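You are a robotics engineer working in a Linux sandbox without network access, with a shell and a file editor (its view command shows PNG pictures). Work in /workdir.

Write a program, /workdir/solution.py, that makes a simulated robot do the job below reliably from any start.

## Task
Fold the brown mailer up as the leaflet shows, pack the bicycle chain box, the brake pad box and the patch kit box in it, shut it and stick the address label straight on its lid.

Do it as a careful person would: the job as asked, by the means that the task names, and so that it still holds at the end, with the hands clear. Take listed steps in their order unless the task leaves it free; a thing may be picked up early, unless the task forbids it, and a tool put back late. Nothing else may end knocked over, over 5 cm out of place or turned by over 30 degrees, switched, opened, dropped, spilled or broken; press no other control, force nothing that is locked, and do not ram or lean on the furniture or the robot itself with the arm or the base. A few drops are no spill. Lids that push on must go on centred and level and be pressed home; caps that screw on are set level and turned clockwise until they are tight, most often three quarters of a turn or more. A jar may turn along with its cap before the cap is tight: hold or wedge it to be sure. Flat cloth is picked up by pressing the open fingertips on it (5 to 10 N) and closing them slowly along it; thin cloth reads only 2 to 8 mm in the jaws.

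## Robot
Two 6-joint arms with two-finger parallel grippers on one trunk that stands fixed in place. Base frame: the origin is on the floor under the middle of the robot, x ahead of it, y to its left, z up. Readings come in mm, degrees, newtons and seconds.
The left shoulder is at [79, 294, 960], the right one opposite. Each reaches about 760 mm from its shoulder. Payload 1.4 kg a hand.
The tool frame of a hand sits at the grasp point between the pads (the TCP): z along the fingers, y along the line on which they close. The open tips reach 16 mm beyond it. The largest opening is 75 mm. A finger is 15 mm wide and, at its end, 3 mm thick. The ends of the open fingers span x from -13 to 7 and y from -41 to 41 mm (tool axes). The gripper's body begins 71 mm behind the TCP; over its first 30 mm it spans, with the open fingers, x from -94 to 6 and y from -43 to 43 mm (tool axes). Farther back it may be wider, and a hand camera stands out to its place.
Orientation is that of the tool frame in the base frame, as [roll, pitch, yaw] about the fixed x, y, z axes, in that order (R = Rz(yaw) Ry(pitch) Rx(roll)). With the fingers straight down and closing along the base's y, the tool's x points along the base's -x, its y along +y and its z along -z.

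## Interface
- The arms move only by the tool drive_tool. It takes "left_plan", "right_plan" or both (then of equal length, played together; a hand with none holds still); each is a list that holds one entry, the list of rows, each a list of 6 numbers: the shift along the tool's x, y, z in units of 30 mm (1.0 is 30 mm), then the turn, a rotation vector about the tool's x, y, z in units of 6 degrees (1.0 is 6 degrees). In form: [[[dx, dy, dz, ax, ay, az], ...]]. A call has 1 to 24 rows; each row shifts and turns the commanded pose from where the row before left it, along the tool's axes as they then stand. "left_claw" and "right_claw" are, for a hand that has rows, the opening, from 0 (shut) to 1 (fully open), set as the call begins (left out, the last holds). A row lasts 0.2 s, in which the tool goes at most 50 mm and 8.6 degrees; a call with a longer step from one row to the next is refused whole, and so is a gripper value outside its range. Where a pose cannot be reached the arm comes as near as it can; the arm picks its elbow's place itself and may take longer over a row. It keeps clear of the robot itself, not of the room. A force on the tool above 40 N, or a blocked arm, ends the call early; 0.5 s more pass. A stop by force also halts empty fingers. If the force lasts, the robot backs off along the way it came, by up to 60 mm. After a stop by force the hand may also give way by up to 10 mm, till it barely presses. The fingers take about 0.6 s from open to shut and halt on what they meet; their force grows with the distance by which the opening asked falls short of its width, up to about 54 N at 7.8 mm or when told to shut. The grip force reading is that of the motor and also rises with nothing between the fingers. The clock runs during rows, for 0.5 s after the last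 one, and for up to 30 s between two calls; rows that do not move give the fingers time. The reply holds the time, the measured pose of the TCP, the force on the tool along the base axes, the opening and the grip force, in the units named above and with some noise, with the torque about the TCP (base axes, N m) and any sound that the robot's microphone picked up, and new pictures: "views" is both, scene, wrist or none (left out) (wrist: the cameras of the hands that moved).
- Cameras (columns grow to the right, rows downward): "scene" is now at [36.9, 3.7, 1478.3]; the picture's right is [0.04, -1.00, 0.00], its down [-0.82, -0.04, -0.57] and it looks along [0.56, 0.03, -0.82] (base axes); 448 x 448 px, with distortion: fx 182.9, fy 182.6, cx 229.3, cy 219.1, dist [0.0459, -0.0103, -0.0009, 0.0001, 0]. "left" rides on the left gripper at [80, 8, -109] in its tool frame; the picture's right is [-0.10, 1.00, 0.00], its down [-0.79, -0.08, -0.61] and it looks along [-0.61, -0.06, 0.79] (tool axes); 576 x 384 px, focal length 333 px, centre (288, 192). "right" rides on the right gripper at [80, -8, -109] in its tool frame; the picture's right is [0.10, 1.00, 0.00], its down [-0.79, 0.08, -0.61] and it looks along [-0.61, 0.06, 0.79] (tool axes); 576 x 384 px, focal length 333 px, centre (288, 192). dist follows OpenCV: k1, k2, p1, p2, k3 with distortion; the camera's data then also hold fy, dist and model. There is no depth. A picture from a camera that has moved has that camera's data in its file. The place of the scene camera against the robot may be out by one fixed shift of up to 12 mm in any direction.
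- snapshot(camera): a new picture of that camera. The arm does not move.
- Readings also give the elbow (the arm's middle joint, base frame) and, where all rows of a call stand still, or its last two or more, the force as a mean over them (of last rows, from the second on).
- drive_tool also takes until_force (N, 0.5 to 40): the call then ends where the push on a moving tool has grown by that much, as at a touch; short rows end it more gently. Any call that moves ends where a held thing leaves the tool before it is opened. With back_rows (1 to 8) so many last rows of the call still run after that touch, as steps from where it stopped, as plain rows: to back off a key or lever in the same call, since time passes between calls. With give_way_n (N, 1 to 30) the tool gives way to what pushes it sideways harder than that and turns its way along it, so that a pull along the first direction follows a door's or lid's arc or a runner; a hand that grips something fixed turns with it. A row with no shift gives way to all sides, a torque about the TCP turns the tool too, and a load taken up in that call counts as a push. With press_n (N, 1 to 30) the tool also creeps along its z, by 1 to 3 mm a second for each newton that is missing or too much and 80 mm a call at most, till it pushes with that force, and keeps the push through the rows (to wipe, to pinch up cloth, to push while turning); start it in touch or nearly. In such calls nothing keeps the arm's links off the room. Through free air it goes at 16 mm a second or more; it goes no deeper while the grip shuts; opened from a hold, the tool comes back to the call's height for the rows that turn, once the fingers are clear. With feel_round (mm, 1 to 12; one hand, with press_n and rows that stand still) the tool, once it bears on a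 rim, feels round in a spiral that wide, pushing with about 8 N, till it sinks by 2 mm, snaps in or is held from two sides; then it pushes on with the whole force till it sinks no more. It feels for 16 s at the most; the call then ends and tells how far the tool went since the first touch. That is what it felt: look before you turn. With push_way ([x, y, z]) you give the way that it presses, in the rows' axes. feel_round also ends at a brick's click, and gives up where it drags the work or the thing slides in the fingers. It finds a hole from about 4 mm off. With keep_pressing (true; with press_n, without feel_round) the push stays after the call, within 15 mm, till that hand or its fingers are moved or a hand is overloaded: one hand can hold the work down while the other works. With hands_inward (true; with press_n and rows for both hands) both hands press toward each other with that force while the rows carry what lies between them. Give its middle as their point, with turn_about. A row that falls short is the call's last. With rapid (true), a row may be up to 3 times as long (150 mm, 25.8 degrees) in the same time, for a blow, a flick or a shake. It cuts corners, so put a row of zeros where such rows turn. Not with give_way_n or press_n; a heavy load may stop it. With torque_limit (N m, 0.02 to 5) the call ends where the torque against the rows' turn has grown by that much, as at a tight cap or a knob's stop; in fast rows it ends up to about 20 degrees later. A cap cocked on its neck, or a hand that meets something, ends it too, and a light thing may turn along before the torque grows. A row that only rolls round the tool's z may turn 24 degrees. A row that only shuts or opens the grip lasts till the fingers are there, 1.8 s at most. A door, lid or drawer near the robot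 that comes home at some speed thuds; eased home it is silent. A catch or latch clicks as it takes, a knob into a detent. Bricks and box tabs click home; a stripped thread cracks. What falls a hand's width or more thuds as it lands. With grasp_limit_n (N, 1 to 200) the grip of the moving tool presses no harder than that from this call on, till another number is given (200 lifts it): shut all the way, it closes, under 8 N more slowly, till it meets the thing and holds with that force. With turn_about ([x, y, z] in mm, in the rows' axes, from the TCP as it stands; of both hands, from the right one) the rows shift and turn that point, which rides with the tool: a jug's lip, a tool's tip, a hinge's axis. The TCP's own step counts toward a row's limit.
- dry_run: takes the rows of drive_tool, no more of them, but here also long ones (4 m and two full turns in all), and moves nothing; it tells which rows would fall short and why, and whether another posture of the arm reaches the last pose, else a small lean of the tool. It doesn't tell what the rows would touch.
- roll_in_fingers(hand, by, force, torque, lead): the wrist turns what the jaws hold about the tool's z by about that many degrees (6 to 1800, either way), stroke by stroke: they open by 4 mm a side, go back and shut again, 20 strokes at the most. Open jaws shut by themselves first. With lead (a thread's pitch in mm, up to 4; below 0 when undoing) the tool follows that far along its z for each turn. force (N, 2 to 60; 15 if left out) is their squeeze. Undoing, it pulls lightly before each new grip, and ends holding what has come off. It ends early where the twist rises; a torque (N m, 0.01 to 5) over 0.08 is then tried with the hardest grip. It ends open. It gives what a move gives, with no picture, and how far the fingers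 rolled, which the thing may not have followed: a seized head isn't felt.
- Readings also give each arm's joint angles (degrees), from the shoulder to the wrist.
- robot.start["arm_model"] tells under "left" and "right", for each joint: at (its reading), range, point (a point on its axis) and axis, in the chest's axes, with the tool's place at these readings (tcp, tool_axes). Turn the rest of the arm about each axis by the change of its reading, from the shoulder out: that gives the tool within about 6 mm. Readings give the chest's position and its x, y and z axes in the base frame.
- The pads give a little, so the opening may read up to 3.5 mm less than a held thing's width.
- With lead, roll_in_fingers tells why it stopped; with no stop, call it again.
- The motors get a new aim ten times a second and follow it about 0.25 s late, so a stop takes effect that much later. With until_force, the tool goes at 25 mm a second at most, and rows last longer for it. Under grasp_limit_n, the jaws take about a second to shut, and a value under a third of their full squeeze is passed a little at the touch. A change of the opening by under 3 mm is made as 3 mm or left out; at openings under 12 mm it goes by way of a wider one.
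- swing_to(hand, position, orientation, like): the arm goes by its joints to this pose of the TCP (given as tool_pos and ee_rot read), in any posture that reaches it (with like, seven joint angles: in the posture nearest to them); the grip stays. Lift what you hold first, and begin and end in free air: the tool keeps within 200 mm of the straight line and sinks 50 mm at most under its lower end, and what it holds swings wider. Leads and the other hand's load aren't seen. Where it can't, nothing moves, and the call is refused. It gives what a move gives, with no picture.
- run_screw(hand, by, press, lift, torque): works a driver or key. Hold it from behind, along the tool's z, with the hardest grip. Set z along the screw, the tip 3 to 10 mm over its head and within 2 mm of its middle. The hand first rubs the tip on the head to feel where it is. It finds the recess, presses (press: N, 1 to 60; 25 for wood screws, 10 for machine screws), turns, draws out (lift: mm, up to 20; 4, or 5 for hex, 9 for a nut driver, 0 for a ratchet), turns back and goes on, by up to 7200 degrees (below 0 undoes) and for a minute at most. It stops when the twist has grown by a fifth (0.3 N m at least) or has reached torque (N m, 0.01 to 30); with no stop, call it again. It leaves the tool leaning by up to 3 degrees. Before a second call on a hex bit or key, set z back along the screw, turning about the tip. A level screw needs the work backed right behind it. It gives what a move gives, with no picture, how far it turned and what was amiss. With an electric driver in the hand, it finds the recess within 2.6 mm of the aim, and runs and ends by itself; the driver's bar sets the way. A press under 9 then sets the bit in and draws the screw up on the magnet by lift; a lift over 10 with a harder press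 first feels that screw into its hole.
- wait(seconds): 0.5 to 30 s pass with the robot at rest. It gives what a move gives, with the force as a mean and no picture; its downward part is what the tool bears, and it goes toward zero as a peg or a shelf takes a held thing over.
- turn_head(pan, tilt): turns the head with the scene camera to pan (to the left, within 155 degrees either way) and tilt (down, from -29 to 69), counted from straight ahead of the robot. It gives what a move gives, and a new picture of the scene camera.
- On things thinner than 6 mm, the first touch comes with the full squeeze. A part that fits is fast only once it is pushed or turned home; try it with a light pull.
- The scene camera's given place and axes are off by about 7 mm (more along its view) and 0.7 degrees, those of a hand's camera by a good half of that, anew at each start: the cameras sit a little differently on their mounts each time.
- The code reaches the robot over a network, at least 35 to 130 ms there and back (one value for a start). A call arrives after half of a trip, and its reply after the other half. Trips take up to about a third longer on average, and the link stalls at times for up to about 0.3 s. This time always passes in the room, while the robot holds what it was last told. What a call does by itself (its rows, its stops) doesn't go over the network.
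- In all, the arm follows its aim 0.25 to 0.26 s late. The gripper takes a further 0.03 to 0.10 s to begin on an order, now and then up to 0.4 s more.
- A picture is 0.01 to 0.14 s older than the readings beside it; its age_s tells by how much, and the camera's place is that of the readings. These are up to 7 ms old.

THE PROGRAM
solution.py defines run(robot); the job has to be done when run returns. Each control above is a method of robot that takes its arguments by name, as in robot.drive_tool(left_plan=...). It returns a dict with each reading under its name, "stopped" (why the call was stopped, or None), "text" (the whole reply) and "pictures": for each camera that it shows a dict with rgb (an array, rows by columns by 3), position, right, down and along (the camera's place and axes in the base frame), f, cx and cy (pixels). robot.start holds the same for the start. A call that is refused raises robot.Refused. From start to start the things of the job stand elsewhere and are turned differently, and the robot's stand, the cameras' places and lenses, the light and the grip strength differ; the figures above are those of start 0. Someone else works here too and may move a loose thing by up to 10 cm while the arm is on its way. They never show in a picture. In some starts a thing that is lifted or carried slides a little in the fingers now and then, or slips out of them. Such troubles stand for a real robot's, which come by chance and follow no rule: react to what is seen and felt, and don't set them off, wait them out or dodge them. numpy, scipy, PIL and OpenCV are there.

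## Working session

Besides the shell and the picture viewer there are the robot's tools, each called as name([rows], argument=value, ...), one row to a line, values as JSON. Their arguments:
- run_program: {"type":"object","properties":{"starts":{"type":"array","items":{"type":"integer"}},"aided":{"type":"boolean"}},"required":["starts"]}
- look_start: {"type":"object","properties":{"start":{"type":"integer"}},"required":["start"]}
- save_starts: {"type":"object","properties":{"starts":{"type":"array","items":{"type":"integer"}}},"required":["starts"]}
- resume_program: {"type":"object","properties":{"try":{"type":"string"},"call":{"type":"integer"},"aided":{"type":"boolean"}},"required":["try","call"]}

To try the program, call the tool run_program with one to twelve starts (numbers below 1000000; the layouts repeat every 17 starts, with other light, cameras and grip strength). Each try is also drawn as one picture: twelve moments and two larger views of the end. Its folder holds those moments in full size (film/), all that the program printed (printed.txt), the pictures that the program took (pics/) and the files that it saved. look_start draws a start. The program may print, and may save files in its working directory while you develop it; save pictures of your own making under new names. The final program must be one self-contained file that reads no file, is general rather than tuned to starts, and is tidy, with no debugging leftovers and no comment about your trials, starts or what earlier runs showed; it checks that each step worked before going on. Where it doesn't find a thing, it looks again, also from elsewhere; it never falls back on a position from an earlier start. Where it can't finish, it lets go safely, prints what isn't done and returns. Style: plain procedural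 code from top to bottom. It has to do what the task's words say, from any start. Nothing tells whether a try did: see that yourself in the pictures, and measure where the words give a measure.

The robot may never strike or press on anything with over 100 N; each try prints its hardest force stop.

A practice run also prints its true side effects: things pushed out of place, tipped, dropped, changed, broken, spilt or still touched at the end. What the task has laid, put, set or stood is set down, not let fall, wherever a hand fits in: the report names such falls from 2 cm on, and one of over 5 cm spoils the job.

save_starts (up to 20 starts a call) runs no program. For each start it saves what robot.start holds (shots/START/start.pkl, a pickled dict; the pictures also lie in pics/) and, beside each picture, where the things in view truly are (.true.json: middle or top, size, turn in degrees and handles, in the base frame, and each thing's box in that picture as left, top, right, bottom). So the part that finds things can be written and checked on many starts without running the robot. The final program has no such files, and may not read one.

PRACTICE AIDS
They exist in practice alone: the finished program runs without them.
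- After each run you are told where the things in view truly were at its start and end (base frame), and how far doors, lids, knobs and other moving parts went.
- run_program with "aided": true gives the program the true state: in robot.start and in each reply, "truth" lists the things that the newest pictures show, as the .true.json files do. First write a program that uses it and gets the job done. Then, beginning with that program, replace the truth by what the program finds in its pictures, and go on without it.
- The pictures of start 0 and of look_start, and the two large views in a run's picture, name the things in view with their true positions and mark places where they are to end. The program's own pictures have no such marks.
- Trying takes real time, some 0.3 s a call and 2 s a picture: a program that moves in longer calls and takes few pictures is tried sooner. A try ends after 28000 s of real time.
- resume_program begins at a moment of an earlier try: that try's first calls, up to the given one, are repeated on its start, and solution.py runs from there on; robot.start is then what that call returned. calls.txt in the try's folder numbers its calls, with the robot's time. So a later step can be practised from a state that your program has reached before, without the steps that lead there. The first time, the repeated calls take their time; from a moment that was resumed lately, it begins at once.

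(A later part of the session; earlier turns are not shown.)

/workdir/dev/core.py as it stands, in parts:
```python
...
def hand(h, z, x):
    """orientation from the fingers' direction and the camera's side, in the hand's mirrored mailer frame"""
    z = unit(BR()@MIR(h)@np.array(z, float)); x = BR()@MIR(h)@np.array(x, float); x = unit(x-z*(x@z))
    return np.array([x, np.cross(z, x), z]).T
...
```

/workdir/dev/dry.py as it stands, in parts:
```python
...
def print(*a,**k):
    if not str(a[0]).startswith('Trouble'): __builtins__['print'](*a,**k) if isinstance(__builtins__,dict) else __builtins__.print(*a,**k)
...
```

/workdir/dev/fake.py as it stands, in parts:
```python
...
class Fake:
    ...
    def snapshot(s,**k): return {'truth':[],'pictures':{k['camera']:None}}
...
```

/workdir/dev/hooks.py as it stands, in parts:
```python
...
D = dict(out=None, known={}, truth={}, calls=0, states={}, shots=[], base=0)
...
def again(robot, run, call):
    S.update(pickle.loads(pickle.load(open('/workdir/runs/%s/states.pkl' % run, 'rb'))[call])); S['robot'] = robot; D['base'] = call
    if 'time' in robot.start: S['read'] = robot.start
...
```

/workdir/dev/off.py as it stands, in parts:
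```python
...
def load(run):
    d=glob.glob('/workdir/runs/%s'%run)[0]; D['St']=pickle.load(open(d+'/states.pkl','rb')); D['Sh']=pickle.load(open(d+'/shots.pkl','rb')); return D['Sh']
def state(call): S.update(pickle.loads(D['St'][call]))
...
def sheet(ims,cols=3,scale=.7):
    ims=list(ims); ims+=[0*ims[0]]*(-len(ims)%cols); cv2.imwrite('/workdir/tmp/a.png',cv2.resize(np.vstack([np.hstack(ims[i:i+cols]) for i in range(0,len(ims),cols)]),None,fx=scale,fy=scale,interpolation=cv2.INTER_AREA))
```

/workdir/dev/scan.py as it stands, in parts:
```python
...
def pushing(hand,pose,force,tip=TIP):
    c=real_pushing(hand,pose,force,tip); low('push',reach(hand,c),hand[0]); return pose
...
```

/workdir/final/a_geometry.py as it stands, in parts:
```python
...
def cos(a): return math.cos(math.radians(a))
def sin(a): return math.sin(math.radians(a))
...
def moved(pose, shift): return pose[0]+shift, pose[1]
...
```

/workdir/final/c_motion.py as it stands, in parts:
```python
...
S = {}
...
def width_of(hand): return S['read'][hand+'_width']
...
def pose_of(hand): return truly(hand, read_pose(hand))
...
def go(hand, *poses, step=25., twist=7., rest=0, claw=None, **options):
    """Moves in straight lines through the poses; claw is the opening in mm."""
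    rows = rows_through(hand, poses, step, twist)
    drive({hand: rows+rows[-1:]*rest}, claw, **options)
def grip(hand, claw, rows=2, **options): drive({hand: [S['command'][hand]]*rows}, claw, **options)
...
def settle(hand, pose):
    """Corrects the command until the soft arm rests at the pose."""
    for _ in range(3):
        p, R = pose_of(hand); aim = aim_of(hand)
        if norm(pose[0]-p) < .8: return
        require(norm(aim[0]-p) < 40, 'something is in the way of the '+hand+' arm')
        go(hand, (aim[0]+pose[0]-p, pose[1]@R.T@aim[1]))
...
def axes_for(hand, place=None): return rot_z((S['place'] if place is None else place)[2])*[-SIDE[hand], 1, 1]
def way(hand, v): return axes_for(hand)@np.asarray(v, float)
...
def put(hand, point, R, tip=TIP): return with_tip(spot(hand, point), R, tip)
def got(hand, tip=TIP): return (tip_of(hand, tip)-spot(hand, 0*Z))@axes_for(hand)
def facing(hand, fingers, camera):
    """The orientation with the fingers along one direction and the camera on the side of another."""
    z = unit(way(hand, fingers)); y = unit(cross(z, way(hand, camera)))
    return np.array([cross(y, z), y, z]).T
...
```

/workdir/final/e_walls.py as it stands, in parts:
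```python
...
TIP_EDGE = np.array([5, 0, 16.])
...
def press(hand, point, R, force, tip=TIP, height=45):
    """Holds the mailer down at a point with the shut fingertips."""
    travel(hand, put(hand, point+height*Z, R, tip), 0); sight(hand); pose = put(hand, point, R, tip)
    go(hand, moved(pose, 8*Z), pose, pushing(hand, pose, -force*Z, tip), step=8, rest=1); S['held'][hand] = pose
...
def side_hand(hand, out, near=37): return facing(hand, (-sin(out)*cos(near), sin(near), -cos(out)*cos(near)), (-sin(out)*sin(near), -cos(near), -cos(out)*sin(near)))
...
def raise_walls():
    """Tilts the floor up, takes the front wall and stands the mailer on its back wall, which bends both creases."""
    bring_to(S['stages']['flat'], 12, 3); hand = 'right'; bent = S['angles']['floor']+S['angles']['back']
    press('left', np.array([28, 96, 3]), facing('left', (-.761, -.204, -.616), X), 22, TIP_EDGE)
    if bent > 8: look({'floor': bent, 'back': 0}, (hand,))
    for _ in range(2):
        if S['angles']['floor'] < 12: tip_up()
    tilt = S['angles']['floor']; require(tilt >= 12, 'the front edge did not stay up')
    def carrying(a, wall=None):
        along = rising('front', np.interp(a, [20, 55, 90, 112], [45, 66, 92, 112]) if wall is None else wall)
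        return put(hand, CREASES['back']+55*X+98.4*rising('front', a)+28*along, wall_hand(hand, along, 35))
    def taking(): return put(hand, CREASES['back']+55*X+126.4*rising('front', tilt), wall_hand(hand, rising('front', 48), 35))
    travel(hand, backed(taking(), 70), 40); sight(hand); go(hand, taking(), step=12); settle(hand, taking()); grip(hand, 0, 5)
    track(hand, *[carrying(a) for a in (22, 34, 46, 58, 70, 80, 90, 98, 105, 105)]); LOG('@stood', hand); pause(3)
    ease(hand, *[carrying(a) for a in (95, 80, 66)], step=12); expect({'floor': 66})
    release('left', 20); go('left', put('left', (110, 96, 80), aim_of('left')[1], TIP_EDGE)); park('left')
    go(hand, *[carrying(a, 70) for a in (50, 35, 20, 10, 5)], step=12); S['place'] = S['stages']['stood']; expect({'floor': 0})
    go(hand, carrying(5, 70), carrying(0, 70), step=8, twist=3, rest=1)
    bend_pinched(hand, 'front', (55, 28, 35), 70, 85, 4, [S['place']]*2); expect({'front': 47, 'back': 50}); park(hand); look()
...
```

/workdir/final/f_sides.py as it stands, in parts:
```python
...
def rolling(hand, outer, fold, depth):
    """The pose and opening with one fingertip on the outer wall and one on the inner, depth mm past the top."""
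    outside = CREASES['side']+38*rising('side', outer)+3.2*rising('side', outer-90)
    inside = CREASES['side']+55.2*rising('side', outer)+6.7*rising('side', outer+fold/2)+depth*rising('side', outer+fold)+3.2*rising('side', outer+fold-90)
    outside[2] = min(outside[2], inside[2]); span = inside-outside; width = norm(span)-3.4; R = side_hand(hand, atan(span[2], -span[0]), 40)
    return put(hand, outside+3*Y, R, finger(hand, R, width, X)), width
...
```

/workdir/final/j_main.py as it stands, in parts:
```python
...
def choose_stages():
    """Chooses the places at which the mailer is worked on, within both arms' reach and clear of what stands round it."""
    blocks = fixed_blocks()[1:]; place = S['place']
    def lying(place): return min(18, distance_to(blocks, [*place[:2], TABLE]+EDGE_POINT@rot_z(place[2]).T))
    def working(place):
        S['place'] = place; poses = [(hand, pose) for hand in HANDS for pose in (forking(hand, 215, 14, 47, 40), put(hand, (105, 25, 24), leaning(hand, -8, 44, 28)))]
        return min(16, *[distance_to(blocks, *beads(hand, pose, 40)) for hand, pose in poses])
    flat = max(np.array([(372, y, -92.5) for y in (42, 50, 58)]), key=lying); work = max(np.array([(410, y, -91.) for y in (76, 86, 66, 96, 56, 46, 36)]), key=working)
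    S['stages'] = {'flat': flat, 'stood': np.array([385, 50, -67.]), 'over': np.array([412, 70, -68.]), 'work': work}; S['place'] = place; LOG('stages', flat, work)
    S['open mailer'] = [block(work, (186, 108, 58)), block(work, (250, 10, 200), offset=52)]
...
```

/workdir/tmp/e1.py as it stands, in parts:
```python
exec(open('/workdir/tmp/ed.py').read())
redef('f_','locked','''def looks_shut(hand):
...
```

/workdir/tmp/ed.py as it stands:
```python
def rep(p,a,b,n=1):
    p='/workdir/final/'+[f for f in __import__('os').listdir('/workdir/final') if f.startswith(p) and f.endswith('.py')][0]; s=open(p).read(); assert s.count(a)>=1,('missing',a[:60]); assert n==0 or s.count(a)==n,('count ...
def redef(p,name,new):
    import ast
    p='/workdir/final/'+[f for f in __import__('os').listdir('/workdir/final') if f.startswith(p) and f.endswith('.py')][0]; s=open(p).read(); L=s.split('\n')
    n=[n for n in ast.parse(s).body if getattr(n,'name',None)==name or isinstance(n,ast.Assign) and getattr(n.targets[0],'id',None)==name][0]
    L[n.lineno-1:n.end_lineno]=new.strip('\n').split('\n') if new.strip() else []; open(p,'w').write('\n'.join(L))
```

```bash
cd /workdir; cat mk.sh; cat dev/f3.py; cat > tmp/e.py <<'E'
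exec(open('/workdir/tmp/ed.py').read())
rep('e_',"press('left', np.array([28, 96, 3]), facing('left', (-.761, -.204, -.616), X), 22, TIP_EDGE)","press('left', np.array([34, 96, 3]), facing('left', (-.78, -.19, -.596), X), 22, TIP_EDGE)")
rep('j_',"(372, y, -92.5)","(372, y, -90.)")
E
python3 tmp/e.py
cat >> dev/hooks.py <<'E'
def TAB(tag, hand, cams=None):
    fresh = set()
    for c in cams or (hand,):
        D['fresh'] = set(); S['robot'].snapshot(camera=c); fresh |= D['fresh']
    k = D['known']; h = hand[0]; ow, wt, iw = [k.get(h+n, 0) for n in ('ow', 'wt', 'iw')]
    x = 88.4+55.2*cos(ow)+6.7*cos(ow+wt)+56.05*cos(ow+wt+iw); z = 55.2*sin(ow)+6.7*sin(ow+wt)+56.05*sin(ow+wt+iw)
    print(D['base']+D['calls'], tag, got(hand).round(), (-np.array(S['read'][hand+'_wrist_force'])@axes_for(hand)).round(), 'w%.1f g%.0f' % (width_of(hand), S['read'][hand+'_gripper_force']), '%.1f %.1f %.1f tab %.2f %.2f' % (ow, wt, iw, x, z), ' '.join('%s=%.1f' % (n, k[n]) for n in ('fw', 'bw') if n in fresh), '' if {h+'ow', h+'wt', h+'iw'} <= fresh else 'stale', 'CLICK' if S['clicks'] > D.get('clicks', 0) else '', file=D['out'], flush=True)
E
cat > dev/x1.py <<'E'
def main(robot):
    again(robot,'088_start211',412); hand='right'; D['clicks']=c=S['clicks']; held=pose_of(hand); pose=rolling(hand,90,178,41)[0]
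    TAB('start',hand,('scene','left','right'))
    def push(force,squeeze,dy=0,dx=0):
        go(hand, pushing(hand, moved(held, -2*Z+way(hand,(0,dy,0))), way(hand,(dx,0,-force))), claw=0, step=8, rest=3, grasp_limit_n=squeeze); TAB('push %d sq %d dy %d dx %d'%(force,squeeze,dy,dx),hand)
        if S['clicks']>c: raise KeyError('click')
    for f in (0,9,14,18): push(f,9)
    TAB('all',hand,('scene','left','right'))
    for f in (6,9): push(f,5)
    for f in (4,6): push(f,3)
    for f in (4,): push(f,2)
    for f in (14,): push(f,9); push(f,9,5); push(f,9,-5); push(f,9,0,5); push(f,9,0,-5)
    for f in (24,30): push(f,16)
E
sh mk.sh dev/x1.py
```

```text
cd /workdir; cat final/[a-z]_*.py "$@" dev/hooks.py > solution.py; python3 -m py_compile solution.py
def main(robot):
    resume(robot, [('084_start0',367),('084_start7',407),('084_start15',373)]); S['locked']=[]; D['tries']=2
    once('roll_in', lock_side); work('sticking')
```

resume_program(try="088_start211", call=412, aided=true)

```text
start 211: the program ran to its end; ended at 756 s after 37 calls; force stops 0; side effects: spares mailer left front ear is still touched; spares mailer left back ear is still touched; spares mailer right side is still touched; spares mailer right inner is still touched; picture: runs/089_start211/film.png
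truly, at the start (base frame, mm): brown mailer middle [444.0, -48.0, 751.0], turned -53.0 degrees; bicycle chain box middle [360.0, 280.0, 760.0], turned -56.0 degrees; brown mailer inside top [447.0, -46.0, 753.0], turned -53.0 degrees; brake pad box middle [469.0, 208.0, 759.0], turned -97.0 degrees; patch kit box middle [326.0, -269.0, 760.0], turned -115.0 degrees; address label middle [441.0, -313.0, 826.0], turned -92.0 degrees; brown mailer left inner wall middle [338.0, 93.0, 751.0], turned to -0.0 degrees (shut 90.0, open 0.0); brown mailer left wall top middle [356.0, 69.0, 751.0], turned to -0.0 degrees (shut 90.0, open 0.0); brown mailer left outer wall middle [375.0, 45.0, 751.0], turned to -0.0 degrees (shut 90.0, open 0.0); brown mailer left front ear middle [320.0, -8.0, 751.0], turned to -0.0 degrees (shut 90.0, open 0.0); brown mailer right front ear middle [447.0, -178.0, 751.0], turned to -0.0 degrees (shut 90.0, open 0.0); brown mailer front wall middle [383.0, -94.0, 751.0], turned to 0.0 degrees (shut 90.0, open 0.0); brown mailer left back ear middle [441.0, 82.0, 751.0], turned to 0.0 degrees (shut 90.0, open 0.0); label feeder middle [494.0, -315.0, 787.0], turned -92.0 degrees; brown mailer right outer wall middle [513.0, -141.0, 751.0], turned to -0.0 degrees (shut 90.0, open 0.0); brown mailer left lid wing middle [508.0, 120.0, 751.0], turned to 0.0 degrees (shut 90.0, open 0.0)
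truly, at the end (base frame, mm): brown mailer middle [410.0, 78.0, 752.0], turned -90.0 degrees; bicycle chain box middle [534.0, 298.0, 760.0], turned 1.0 degrees; brown mailer inside top [414.0, 78.0, 753.0], turned -90.0 degrees; patch kit box middle [326.0, -269.0, 760.0], turned -115.0 degrees; brown mailer right inner wall middle [409.0, -4.0, 783.0], turned to 110.9 degrees (shut 90.0, open 0.0); brown mailer right outer wall middle [409.0, -10.0, 780.0], turned to 90.2 degrees (shut 90.0, open 0.0); brown mailer right wall top middle [409.0, -7.0, 808.0], turned to 69.1 degrees (shut 90.0, open 0.0); brown mailer right front ear middle [382.0, -7.0, 777.0], turned to 89.6 degrees (shut 90.0, open 0.0); brown mailer left front ear middle [382.0, 159.0, 777.0], turned to 102.0 degrees (shut 90.0, open 0.0); brown mailer left back ear middle [441.0, 167.0, 780.0], turned to 80.2 degrees (shut 90.0, open 0.0); brown mailer left lid wing middle [468.0, 175.0, 855.0], turned to -0.7 degrees (shut 90.0, open 0.0); brown mailer left outer wall middle [410.0, 194.0, 752.0], turned to 0.8 degrees (shut 90.0, open 0.0); brown mailer left wall top middle [411.0, 225.0, 753.0], turned to 0.3 degrees (shut 90.0, open 0.0); brown mailer right lid wing middle [467.0, -19.0, 855.0], turned to 0.1 degrees (shut 90.0, open 0.0); brown mailer front wall middle [361.0, 78.0, 779.0], turned to 91.4 degrees (shut 90.0, open 0.0); brown mailer back wall middle [461.0, 78.0, 780.0], turned to 85.0 degrees (shut 90.0, open 0.0)
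truly, parts that move: brown mailer left inner wall turns from 90 (shut) to 0 (open) degrees: -0 at the start, -0 to -0 on the way, -0 at the end; brown mailer left wall top turns from 90 (shut) to 0 (open) degrees: -0 at the start, -0 to 0.3 on the way, 0.3 at the end; brown mailer left outer wall turns from 90 (shut) to 0 (open) degrees: -0 at the start, -0 to 1.9 on the way, 0.8 at the end; brown mailer left front ear turns from 90 (shut) to 0 (open) degrees: -0 at the start, -24.7 to 137.6 on the way, 102 at the end; brown mailer right front ear turns from 90 (shut) to 0 (open) degrees: -0 at the start, -24.7 to 140.6 on the way, 89.6 at the end; brown mailer front wall turns from 90 (shut) to 0 (open) degrees: 0 at the start, -0.4 to 147.1 on the way, 91.4 at the end; brown mailer left back ear turns from 90 (shut) to 0 (open) degrees: 0 at the start, -18.8 to 140.9 on the way, 80.2 at the end; brown mailer right outer wall turns from 90 (shut) to 0 (open) degrees: -0 at the start, -0 to 90.5 on the way, 90.2 at the end
```

```bash
cd /workdir; cat runs/089_start211/out.txt | sed -E 's/\. / /g; s/\.\]/]/g; s/ +/ /g; s/\[ /[/g'
```

```text
415 start [86 7 24] [-0 1 -2] w8.5 g43 90.3 68.8 111.2 tab 82.15 1.54 fw=91.4 bw=85.1 
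417 push 0 sq 9 dy 0 dx 0 [86 7 24] [2 -1 -1] w8.5 g42 90.2 68.7 111.4 tab 82.25 1.56 fw=91.4 bw=85.1 
419 push 9 sq 9 dy 0 dx 0 [87 5 22] [-1 2 -10] w8.5 g43 90.1 68.6 111.4 tab 82.16 1.58 fw=91.4 bw=85.1 
421 push 14 sq 9 dy 0 dx 0 [88 4 20] [0 -0 -16] w8.5 g42 90.1 68.6 111.4 tab 82.16 1.58 fw=91.4 bw=85.0 
423 push 18 sq 9 dy 0 dx 0 [89 3 19] [0 -0 -19] w8.5 g43 90.1 68.7 111.3 tab 82.15 1.57 fw=91.4 bw=85.0 
426 all [89 3 19] [0 -0 -19] w8.5 g43 90.1 68.7 111.3 tab 82.15 1.57 fw=91.4 bw=85.0 
428 push 6 sq 5 dy 0 dx 0 [87 6 22] [-1 1 -9] w8.5 g42 90.1 68.7 111.3 tab 82.15 1.57 fw=91.4 bw=85.0 
430 push 9 sq 5 dy 0 dx 0 [87 5 22] [-1 1 -11] w8.5 g42 90.1 69.0 111.1 tab 82.24 1.54 fw=91.4 bw=85.0 
432 push 4 sq 3 dy 0 dx 0 [87 6 23] [-1 -0 -7] w8.5 g42 90.1 68.9 111.1 tab 82.15 1.55 fw=91.4 bw=85.0 
434 push 6 sq 3 dy 0 dx 0 [87 6 23] [-1 0 -8] w8.5 g43 90.1 68.9 111.2 tab 82.24 1.55 fw=91.4 bw=85.0 
436 push 4 sq 2 dy 0 dx 0 [87 7 23] [-1 2 -6] w8.5 g43 90.1 68.9 111.2 tab 82.24 1.55 fw=91.4 bw=85.0 
438 push 14 sq 9 dy 0 dx 0 [88 4 21] [0 0 -15] w8.5 g43 90.1 68.8 111.2 tab 82.15 1.56 fw=91.4 bw=85.0 
440 push 14 sq 9 dy 5 dx 0 [89 5 20] [-2 3 -16] w8.5 g42 90.1 68.9 111.1 tab 82.15 1.55 fw=91.4 bw=85.0 
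442 push 14 sq 9 dy -5 dx 0 [87 3 20] [1 -3 -15] w8.5 g42 90.0 68.8 111.3 tab 82.25 1.57 fw=91.4 bw=85.0 
444 push 14 sq 9 dy 0 dx 5 [91 5 20] [4 2 -16] w8.5 g43 90.0 69.1 110.9 tab 82.14 1.54 fw=91.4 bw=85.0 
446 push 14 sq 9 dy 0 dx -5 [84 3 21] [-5 1 -15] w8.5 g43 90.4 68.8 111.2 tab 82.14 1.53 fw=91.4 bw=85.0 
448 push 24 sq 16 dy 0 dx 0 [91 1 16] [-0 0 -24] w8.5 g42 90.3 69.1 111.0 tab 82.23 1.51 fw=91.4 bw=85.0 
449 !! ped in row 8 (right hand): the arm was blocked; the commanded pose is now the measured one
CRASH [('push', 1252), ('go', 364), ('drive', 344), ('carry_on', 351), ('require', 311)] RuntimeError('the arm was stopped: stopped in row 8 (right hand): the arm was blocked; the commanded pose is now the measured one')
END calls 37 sim 755.6 real 160 cpu 3
```

```bash
cd /workdir; cat > tmp/t1.py <<'E'
exec(open('/workdir/dev/off.py').read())
for run,h,a,b in (('088_start204','right',384,397),('088_start219','left',484,497),('088_start211','right',408,429),('086_start1','right',386,402)):
    D['St']=pickle.load(open('/workdir/runs/%s/states.pkl'%run,'rb')); t=''
    for c in range(a,b):
        state(c); t+=' %d:w%.1f/g%.0f%s'%(c,width_of(h),S['read'][h+'_gripper_force'],'*' if 'click' in S['read']['text'] else '')
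    print(run,t)
E
python3 tmp/t1.py; grep -n "grasp_limit_n" final/*.py | grep -o "[a-z]_[a-z]*.py:[0-9]*\|[a-z]*([^()]*grasp_limit_n=[a-z0-9]*" | paste -sd' ' | cut -c1-1500
```

```text
088_start204  384:w24.6/g2 385:w24.6/g2 386:w23.4/g7 387:w17.6/g22 388:w8.6/g54 389:w8.6/g54 390:w9.0/g12 391:w9.4/g12 392:w9.4/g10* 393:w9.4/g9 394:w9.4/g9 395:w22.2/g0 396:w22.2/g0
088_start219  484:w23.9/g2 485:w23.9/g2 486:w22.7/g8 487:w22.6/g7 488:w14.2/g19 489:w8.5/g56 490:w8.5/g56 491:w9.1/g12 492:w9.2/g12 493:w9.2/g12* 494:w9.2/g12 495:w9.2/g12 496:w22.2/g0
088_start211  408:w23.7/g2 409:w23.7/g2 410:w22.3/g7 411:w13.2/g19 412:w8.5/g43 413:w8.5/g43 414:w8.5/g43 415:w8.5/g43 416:w8.5/g43 417:w8.5/g43 418:w8.5/g42 419:w12.6/g1 420:w12.6/g1 421:w8.4/g60 422:w8.4/g60 423:w9.0/g15 424:w9.0/g15 425:w9.0/g15 426:w9.0/g15 427:w9.0/g15 428:w13.2/g1
086_start1  386:w23.9/g2 387:w16.3/g1 388:w16.3/g1 389:w16.3/g0 390:w8.5/g56 391:w8.5/g56 392:w9.0/g12 393:w9.0/g13 394:w9.4/g11 395:w9.2/g10* 396:w13.1/g0 397:w13.3/g0 398:w8.5/g56 399:w8.5/g56 400:w8.5/g56 401:w21.6/g0
c_motion.py:154 drive({hand: rows}, claw, grasp_limit_n=200 c_motion.py:156 grip(hand, claw, 3, grasp_limit_n=200 e_walls.py:21 grip(hand, 0, 5, grasp_limit_n=30 e_walls.py:59 grip(hand, 0, 5, grasp_limit_n=20 f_sides.py:86 grip(hand, 0, 5, grasp_limit_n=9 f_sides.py:88 go(hand, pose, claw=0, rest=2, grasp_limit_n=25 f_sides.py:90 go(hand, pose, claw=0, rest=6, grasp_limit_n=200 f_sides.py:93 f_sides.py:102 g_boxes.py:20 grip(hand, 0, 6, grasp_limit_n=14 g_boxes.py:100 grip(hand, 0, 6, grasp_limit_n=10 h_lid.py:25 grip(hand, 0, 5, grasp_limit_n=25 i_label.py:14 grip(hand, 0, 6, grasp_limit_n=20 i_label.py:16
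```

```bash
cd /workdir; cat > tmp/t1.py <<'E'
exec(open('/workdir/dev/off.py').read())
for run,h,a,b in (('088_start211','right',486,513),('088_start211','right',566,590),('088_start219','right',385,396),('088_start204','left',484,496)):
    D['St']=pickle.load(open('/workdir/runs/%s/states.pkl'%run,'rb')); t=''
    for c in range(a,b):
        state(c); t+=' %d:w%.1f/g%.0f%s'%(c,width_of(h),S['read'][h+'_gripper_force'],'*' if 'click' in S['read']['text'] else '')
    print(run,t)
E
python3 tmp/t1.py
cat > dev/x1.py <<'E'
def main(robot):
    again(robot,'088_start211',412); hand='right'; D['clicks']=c=S['clicks']; held=pose_of(hand); pose=rolling(hand,90,178,41)[0]
    def push(force,claw=None,rest=2,**k):
        go(hand, pushing(hand, moved(held, -2*Z), -force*Z), claw=claw, step=8, rest=rest,**k); TAB('push %d claw %s %s'%(force,claw,k),hand)
        if S['clicks']>c: raise KeyError('click')
    push(6); push(6,7.5); push(9); push(9,11,1); push(9,7.5); push(9,11,1); push(9,8.5);  push(12); push(12,12); push(8,0,6,grasp_limit_n=5); push(12); push(15)
E
sh mk.sh dev/x1.py
```

```text
088_start211  486:w25.2/g1 487:w9.1/g12 488:w8.8/g21 489:w8.4/g59 490:w8.4/g59 491:w9.0/g13 492:w9.0/g13 493:w9.0/g14 494:w9.2/g13 495:w9.1/g11 496:w13.2/g1 497:w13.2/g1 498:w8.5/g36 499:w8.5/g36 500:w8.5/g36 501:w8.5/g36 502:w8.5/g36 503:w8.5/g36 504:w8.5/g36 505:w12.6/g1 506:w12.7/g1 507:w8.4/g57 508:w8.4/g57 509:w9.1/g10 510:w9.1/g10 511:w9.2/g5 512:w9.2/g5
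088_start211  566:w22.8/g2 567:w9.4/g6 568:w8.8/g23 569:w8.4/g59 570:w8.4/g59 571:w9.0/g13 572:w9.0/g14 573:w9.0/g13 574:w9.2/g12 575:w9.1/g11 576:w13.2/g0 577:w13.2/g0 578:w8.4/g59 579:w8.4/g59 580:w9.0/g15 581:w9.0/g15 582:w9.0/g15 583:w13.2/g2 584:w13.2/g1 585:w8.4/g59 586:w8.4/g59 587:w9.1/g10 588:w9.1/g10 589:w9.1/g10
088_start219  385:w23.8/g3 386:w22.7/g8 387:w19.7/g20 388:w8.5/g52 389:w8.5/g52 390:w9.1/g12 391:w9.2/g13 392:w9.2/g13* 393:w9.2/g13 394:w9.2/g12 395:w22.2/g0
088_start204  484:w24.6/g2 485:w23.0/g6 486:w22.6/g4 487:w11.7/g19 488:w8.6/g54 489:w8.6/g54 490:w9.0/g12 491:w9.4/g12 492:w9.4/g12* 493:w9.4/g12 494:w9.4/g12 495:w22.2/g0
```

resume_program(try="088_start211", call=412, aided=true)

```text
start 211: the program ran to its end; ended at 726 s after 11 calls; force stops 1, the hardest at 40 N; side effects: spares mailer left front ear is still touched; spares mailer right side is still touched; spares mailer right inner is still touched; picture: runs/090_start211/film.png
truly, at the start (base frame, mm): brown mailer middle [444.0, -48.0, 751.0], turned -53.0 degrees; bicycle chain box middle [360.0, 280.0, 760.0], turned -56.0 degrees; brown mailer inside top [447.0, -46.0, 753.0], turned -53.0 degrees; brake pad box middle [469.0, 208.0, 759.0], turned -97.0 degrees; patch kit box middle [326.0, -269.0, 760.0], turned -115.0 degrees; address label middle [441.0, -313.0, 826.0], turned -92.0 degrees; brown mailer left inner wall middle [338.0, 93.0, 751.0], turned to -0.0 degrees (shut 90.0, open 0.0); brown mailer left wall top middle [356.0, 69.0, 751.0], turned to -0.0 degrees (shut 90.0, open 0.0); brown mailer left outer wall middle [375.0, 45.0, 751.0], turned to -0.0 degrees (shut 90.0, open 0.0); brown mailer left front ear middle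 [320.0, -8.0, 751.0], turned to -0.0 degrees (shut 90.0, open 0.0); brown mailer right front ear middle [447.0, -178.0, 751.0], turned to -0.0 degrees (shut 90.0, open 0.0); brown mailer front wall middle [383.0, -94.0, 751.0], turned to 0.0 degrees (shut 90.0, open 0.0); brown mailer left back ear middle [441.0, 82.0, 751.0], turned to 0.0 degrees (shut 90.0, open 0.0); label feeder middle [494.0, -315.0, 787.0], turned -92.0 degrees; brown mailer right outer wall middle [513.0, -141.0, 751.0], turned to -0.0 degrees (shut 90.0, open 0.0); brown mailer left lid wing middle [508.0, 120.0, 751.0], turned to 0.0 degrees (shut 90.0, open 0.0)
truly, at the end (base frame, mm): brown mailer middle [409.0, 78.0, 752.0], turned -90.0 degrees; bicycle chain box middle [534.0, 298.0, 760.0], turned 1.0 degrees; brown mailer inside top [413.0, 78.0, 753.0], turned -90.0 degrees; patch kit box middle [326.0, -269.0, 760.0], turned -115.0 degrees; address label middle [441.0, -313.0, 826.0], turned -92.0 degrees; brown mailer right outer wall middle [408.0, -11.0, 780.0], turned to 89.8 degrees (shut 90.0, open 0.0); brown mailer right inner wall middle [408.0, -3.0, 783.0], turned to 108.7 degrees (shut 90.0, open 0.0); brown mailer right front ear middle [381.0, -7.0, 778.0], turned to 89.5 degrees (shut 90.0, open 0.0); brown mailer right wall top middle [408.0, -7.0, 808.0], turned to 69.4 degrees (shut 90.0, open 0.0); brown mailer left front ear middle [382.0, 160.0, 777.0], turned to 97.0 degrees (shut 90.0, open 0.0); brown mailer left back ear middle [440.0, 166.0, 780.0], turned to 79.5 degrees (shut 90.0, open 0.0); brown mailer left lid wing middle [470.0, 175.0, 854.0], turned to -0.7 degrees (shut 90.0, open 0.0); brown mailer left outer wall middle [410.0, 194.0, 752.0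], turned to 0.9 degrees (shut 90.0, open 0.0); brown mailer left wall top middle [410.0, 225.0, 752.0], turned to 0.3 degrees (shut 90.0, open 0.0); brown mailer front wall middle [361.0, 78.0, 779.0], turned to 91.5 degrees (shut 90.0, open 0.0); brown mailer back wall middle [461.0, 78.0, 779.0], turned to 84.0 degrees (shut 90.0, open 0.0)
truly, parts that move: brown mailer left inner wall turns from 90 (shut) to 0 (open) degrees: -0 at the start, -0 to -0 on the way, -0 at the end; brown mailer left wall top turns from 90 (shut) to 0 (open) degrees: -0 at the start, -0 to 0.3 on the way, 0.3 at the end; brown mailer left outer wall turns from 90 (shut) to 0 (open) degrees: -0 at the start, -0 to 1.4 on the way, 0.9 at the end; brown mailer left front ear turns from 90 (shut) to 0 (open) degrees: -0 at the start, -0 to 102.9 on the way, 97 at the end; brown mailer right front ear turns from 90 (shut) to 0 (open) degrees: -0 at the start, -0 to 89.7 on the way, 89.5 at the end; brown mailer front wall turns from 90 (shut) to 0 (open) degrees: 0 at the start, 0 to 91.6 on the way, 91.5 at the end; brown mailer left back ear turns from 90 (shut) to 0 (open) degrees: 0 at the start, 0 to 80.5 on the way, 79.5 at the end; brown mailer right outer wall turns from 90 (shut) to 0 (open) degrees: -0 at the start, -0 to 90.3 on the way, 89.8 at the end
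```

```bash
cd /workdir; cat > o.sh <<'E'
# sh o.sh [grep -v]: out.txt of the newest run(s)
n=$(ls runs | tail -1 | cut -c1-3); for d in runs/${n}_*; do echo "== $d"; grep -Ev "${1:-@@catch|route|sight [a-z]* (0\.[6-9]|1)}" $d/out.txt | sed -E 's/\. / /g; s/\.\]/]/g; s/ +/ /g; s/\[ /[/g; s/ ?\(the readings.*//; s/; the commanded.*//' | cut -c1-${W:-180}; done
E
sh o.sh
```

```text
== runs/090_start211
414 push 6 claw None {} [87 6 22] [1 -1 -9] w8.5 g43 90.2 68.8 111.2 tab 82.15 1.55 fw=91.4 bw=85.1 
416 push 6 claw 7.5 {} [87 6 22] [1 -1 -9] w8.5 g42 90.2 68.8 111.2 tab 82.15 1.55 fw=91.4 bw=85.1 
418 push 9 claw None {} [87 6 22] [-1 0 -11] w8.5 g42 90.1 68.8 111.3 tab 82.25 1.56 fw=91.4 bw=85.0 
420 push 9 claw 11 {} [87 -3 12] [1 -0 -7] w11.1 g3 89.8 70.1 107.5 tab 79.76 1.51 fw=91.6 bw=85.1 
422 push 9 claw 7.5 {} [88 -3 12] [-0 0 -8] w8.7 g26 90.0 69.5 110.6 tab 82.22 1.50 fw=91.6 bw=85.1 
423 !! at 40 N
CRASH [('push', 1251), ('go', 364), ('drive', 344), ('carry_on', 351), ('require', 311)] RuntimeError('the arm was stopped: stopped in row 2 (left hand): the force on the tool pass
END calls 11 sim 725.5 real 35 cpu 0
```

```bash
cd /workdir; grep -n "^FINGER\|^PALM\|^TIP\|^JOINT\|^CAMERA_MOUNT" final/a_geometry.py | cut -c1-330; sed -n '/^def panel_table/,/^NAMES/p' final/a_geometry.py | cut -c1-520 | head -14; cat > tmp/t2.py <<'E'
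exec(open('/workdir/dev/off.py').read())
Sh=load('089_start211'); ims=[]
for s in Sh[:3]:
    im=cv2.imdecode(s['pic']['rgb'],1)[...,::-1]
    if s['camera']=='scene': im=cv2.resize(im[150:278,130:322],None,fx=3,fy=3,interpolation=cv2.INTER_CUBIC)
    else: im=im[::-1,::-1]
    ims.append(np.uint8(255*(im/255.)**.6))
sheet(ims[1:],2,1)
E
python3 tmp/t2.py
```

```text
44:JOINT_POINTS = np.array([[60, 300, 919], [80, 300, 960], [80, 300, 1224], [20, 300, 1469], [20, 300, 1543], [20, 300, 1543.]])
45:JOINT_LOW = np.array([-148, -88, 2, -88, 2, -118.])
46:JOINT_HIGH = np.array([173, 118, 175, 88, 178, 118.])
47:JOINT_STIFFNESS = np.array([80, 80, 80, 10.5, 10.5, 10.5])
48:JOINT_STICTION = np.array([.2, .3, .2, .3, .3, .3])
49:TIP = np.array([0, 0, 16.])
75:FINGER = finger_points()
76:PALM = np.array([(x, y, z) for x in np.linspace(-95, 8, 6) for y in np.linspace(-43, 43, 5) for z in (-62, -90)])
def panel_table():
    panels = {'floor': (None, None, None, symmetric([(88.4, -49.2), (88.4, 49.2)])), 'front': ('floor', (0, -49.2), -X, symmetric([(0.1, -93.8), (5, -95.2), (8.7, -99), (10, -104), (85, -104), (85, -49.2)])), 'back': ('floor', (0, 49.2), X, symmetric([(85, 49.2), (85, 104)])), 'lid': ('back', (0, 104), X, symmetric([(80, 104), (77, 107), (77, 199)])), 'tuck': ('lid', (0, 199), X, symmetric([(72.8, 199), (72.8, 226), (70.3, 236), (63.3, 244.3), (50, 248.2)]))}
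    for hand in HANDS:
        for name, parent, outline in (('front ear', 'front', [(85, -102), (104.4, -101.2), (130, -86), (130, -56.2), (127.5, -52.7), (85, -52.7)]), ('back ear', 'back', [(85, 52.7), (127.5, 52.7), (130, 56.2), (130, 86), (104.4, 101.2), (85, 102)]), ('wing', 'lid', [(77, 107), (80.3, 107), (90.9, 110.1), (102.2, 117.5), (113.8, 132.1), (123.3, 147.6), (123.3, 176.5), (77, 192)]), ('outer', 'floor', [(88.4, -50.7), (143.6, -50.7), (143.6, 50.7), (88.4, 50.7)]), ('top', hand+' outer', [(143.6, -46.7), (150.3, -46.5),
            panels[hand+' '+name] = (parent, (-SIDE[hand]*outline[0][0], 0), SIDE[hand]*Y, mirrored(outline) if hand == 'left' else outline)
    return panels
PANELS = panel_table()
NAMES = list(PANELS)
```

View /workdir/tmp/a.png

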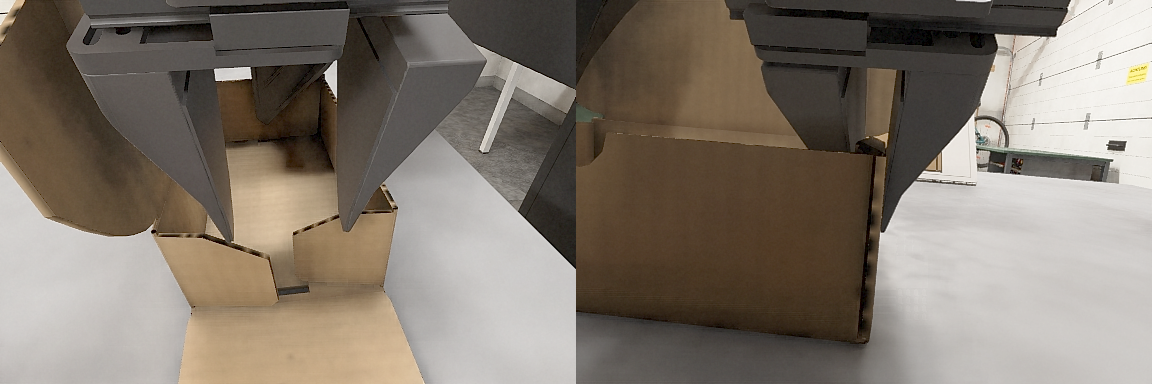

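```bash
cd /workdir; cat > dev/x1.py <<'E'
ROOT=np.array([6,0,-66.])
def main(robot):
    again(robot,'088_start211',412); hand='right'; D['clicks']=c=S['clicks']; holder='left'
    go(holder, pushing(holder,S['held'][holder],-10*Z),step=8,rest=1); TAB('holder 10',hand,('left','right'))
    grip(hand,13,3); TAB('open',hand)
    def at(y,z,near): return put(hand,(85.3,y,z),side_hand(hand,0,near))
    go(hand,at(15,24,45),at(28,22,50),step=6,rest=1); settle(hand,at(28,22,50)); TAB('there',hand)
    def push(force,claw=None,rest=2,z=12,**k):
        go(hand, pushing(hand, at(28,z,50), -force*Z,ROOT), claw=claw, step=8, rest=rest,**k); TAB('push %d claw %s %s root %s'%(force,claw,k,got(hand,ROOT).round()),hand)
        if S['clicks']>c: raise KeyError('click')
    push(3); push(7); push(2); push(2,0,6,grasp_limit_n=9); push(8); push(12); push(16); push(20); push(24); push(28)
E
sh mk.sh dev/x1.py
```

```text
(no output)
```

resume_program(try="088_start211", call=412, aided=true)

```text
start 211: the program ran to its end; ended at 745 s after 32 calls; force stops 0; side effects: spares mailer left front ear is still touched; spares mailer left back ear is still touched; spares mailer right side is still touched; spares mailer right inner is still touched; spares mailer front is still touched; picture: runs/091_start211/film.png
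truly, at the start (base frame, mm): brown mailer middle [444.0, -48.0, 751.0], turned -53.0 degrees; bicycle chain box middle [360.0, 280.0, 760.0], turned -56.0 degrees; brown mailer inside top [447.0, -46.0, 753.0], turned -53.0 degrees; brake pad box middle [469.0, 208.0, 759.0], turned -97.0 degrees; patch kit box middle [326.0, -269.0, 760.0], turned -115.0 degrees; address label middle [441.0, -313.0, 826.0], turned -92.0 degrees; brown mailer left inner wall middle [338.0, 93.0, 751.0], turned to -0.0 degrees (shut 90.0, open 0.0); brown mailer left wall top middle [356.0, 69.0, 751.0], turned to -0.0 degrees (shut 90.0, open 0.0); brown mailer left outer wall middle [375.0, 45.0, 751.0], turned to -0.0 degrees (shut 90.0, open 0.0); brown mailer left front ear middle [320.0, -8.0, 751.0], turned to -0.0 degrees (shut 90.0, open 0.0); brown mailer right front ear middle [447.0, -178.0, 751.0], turned to -0.0 degrees (shut 90.0, open 0.0); brown mailer front wall middle [383.0, -94.0, 751.0], turned to 0.0 degrees (shut 90.0, open 0.0); brown mailer left back ear middle [441.0, 82.0, 751.0], turned to 0.0 degrees (shut 90.0, open 0.0); label feeder middle [494.0, -315.0, 787.0], turned -92.0 degrees; brown mailer right outer wall middle [513.0, -141.0, 751.0], turned to -0.0 degrees (shut 90.0, open 0.0); brown mailer left lid wing middle [508.0, 120.0, 751.0], turned to 0.0 degrees (shut 90.0, open 0.0)
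truly, at the end (base frame, mm): brown mailer middle [418.0, 81.0, 751.0], turned -85.0 degrees; bicycle chain box middle [534.0, 298.0, 760.0], turned 1.0 degrees; brown mailer inside top [422.0, 81.0, 753.0], turned -85.0 degrees; brown mailer right outer wall middle [425.0, -7.0, 779.0], turned to 90.3 degrees (shut 90.0, open 0.0); brown mailer right inner wall middle [425.0, -1.0, 782.0], turned to 112.5 degrees (shut 90.0, open 0.0); brown mailer right front ear middle [398.0, -6.0, 777.0], turned to 89.8 degrees (shut 90.0, open 0.0); brown mailer right wall top middle [425.0, -3.0, 808.0], turned to 67.5 degrees (shut 90.0, open 0.0); brown mailer left front ear middle [384.0, 163.0, 777.0], turned to 91.3 degrees (shut 90.0, open 0.0); brown mailer left back ear middle [442.0, 170.0, 780.0], turned to 83.9 degrees (shut 90.0, open 0.0); brown mailer left outer wall middle [408.0, 197.0, 752.0], turned to 1.0 degrees (shut 90.0, open 0.0); brown mailer left lid wing middle [471.0, 183.0, 853.0], turned to -0.7 degrees (shut 90.0, open 0.0); brown mailer left wall top middle [405.0, 227.0, 752.0], turned to 0.3 degrees (shut 90.0, open 0.0); brown mailer front wall middle [370.0, 77.0, 779.0], turned to 91.4 degrees (shut 90.0, open 0.0); brown mailer right lid wing middle [487.0, -10.0, 853.0], turned to 0.1 degrees (shut 90.0, open 0.0); brown mailer back wall middle [470.0, 85.0, 779.0], turned to 83.3 degrees (shut 90.0, open 0.0); brown mailer left inner wall middle [403.0, 257.0, 753.0], turned to -0.0 degrees (shut 90.0, open 0.0)
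truly, parts that move: brown mailer left inner wall turns from 90 (shut) to 0 (open) degrees: -0 at the start, -0 to -0 on the way, -0 at the end; brown mailer left wall top turns from 90 (shut) to 0 (open) degrees: -0 at the start, -0 to 0.3 on the way, 0.3 at the end; brown mailer left outer wall turns from 90 (shut) to 0 (open) degrees: -0 at the start, -0 to 1.2 on the way, 1 at the end; brown mailer left front ear turns from 90 (shut) to 0 (open) degrees: -0 at the start, -0 to 102.3 on the way, 91.3 at the end; brown mailer right front ear turns from 90 (shut) to 0 (open) degrees: -0 at the start, -0 to 89.8 on the way, 89.8 at the end; brown mailer front wall turns from 90 (shut) to 0 (open) degrees: 0 at the start, 0 to 91.6 on the way, 91.4 at the end; brown mailer left back ear turns from 90 (shut) to 0 (open) degrees: 0 at the start, 0 to 87.3 on the way, 83.9 at the end; brown mailer right outer wall turns from 90 (shut) to 0 (open) degrees: -0 at the start, -0 to 90.3 on the way, 90.3 at the end
```

```bash
cd /workdir; sh o.sh
```

```text
== runs/091_start211
415 holder 10 [86 7 24] [-1 1 -4] w8.5 g42 90.3 68.8 111.2 tab 82.15 1.54 fw=91.4 bw=85.1 
417 open [85 6 23] [-0 1 -1] w12.7 g1 89.6 70.4 105.2 tab 77.80 1.64 fw=91.6 
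422 there [84 28 22] [0 4 -4] w13.0 g3 89.6 70.5 105.6 tab 78.28 1.59 fw=91.5 bw=83.9 
423 !! w 1 (right hand): the held thing left the tool
426 push 3 claw None {} root [84 -39 66] [83 28 18] [-2 3 -5] w13.0 g3 89.7 70.5 105.8 tab 78.48 1.56 fw=91.5 bw=83.3 
428 push 7 claw None {} root [84 -39 64] [83 28 16] [-1 1 -6] w13.0 g3 89.7 70.6 106.0 tab 78.76 1.52 fw=91.5 bw=83.3 
430 push 2 claw None {} root [83 -38 65] [83 29 17] [-1 2 -5] w13.2 g4 89.7 70.6 106.0 tab 78.76 1.52 fw=91.5 bw=83.3 
432 push 2 claw 0 {'grasp_limit_n': 9} root [84 -38 65] [83 29 17] [-4 3 -6] w9.7 g28 90.2 68.3 111.7 tab 82.17 1.61 fw=91.5 bw=83.3 
434 push 8 claw None {} root [84 -38 64] [83 29 16] [-0 -0 -12] w9.5 g27 90.2 67.7 112.2 tab 82.10 1.67 fw=91.5 bw=83.3 
436 push 12 claw None {} root [85 -39 63] [84 28 15] [-2 3 -15] w9.5 g27 90.2 67.7 112.3 tab 82.20 1.67 fw=91.5 bw=83.3 
438 push 16 claw None {} root [85 -39 62] [84 27 14] [-2 3 -18] w9.5 g27 90.2 67.6 112.4 tab 82.20 1.68 fw=91.5 bw=83.3 
440 push 20 claw None {} root [86 -40 61] [85 26 13] [-2 2 -21] w9.4 g26 90.2 67.4 112.5 tab 82.11 1.70 fw=91.4 bw=83.3 
442 push 24 claw None {} root [88 -42 59] [87 24 10] [-1 2 -26] w9.4 g26 90.3 67.4 112.5 tab 82.11 1.69 fw=91.4 bw=83.3 
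444 push 28 claw None {} root [89 -43 55] [89 23 6] [-3 3 -29] w9.4 g26 90.3 67.5 112.5 tab 82.20 1.68 fw=91.4 bw=83.3 
END calls 32 sim 745.1 real 80 cpu 2
```

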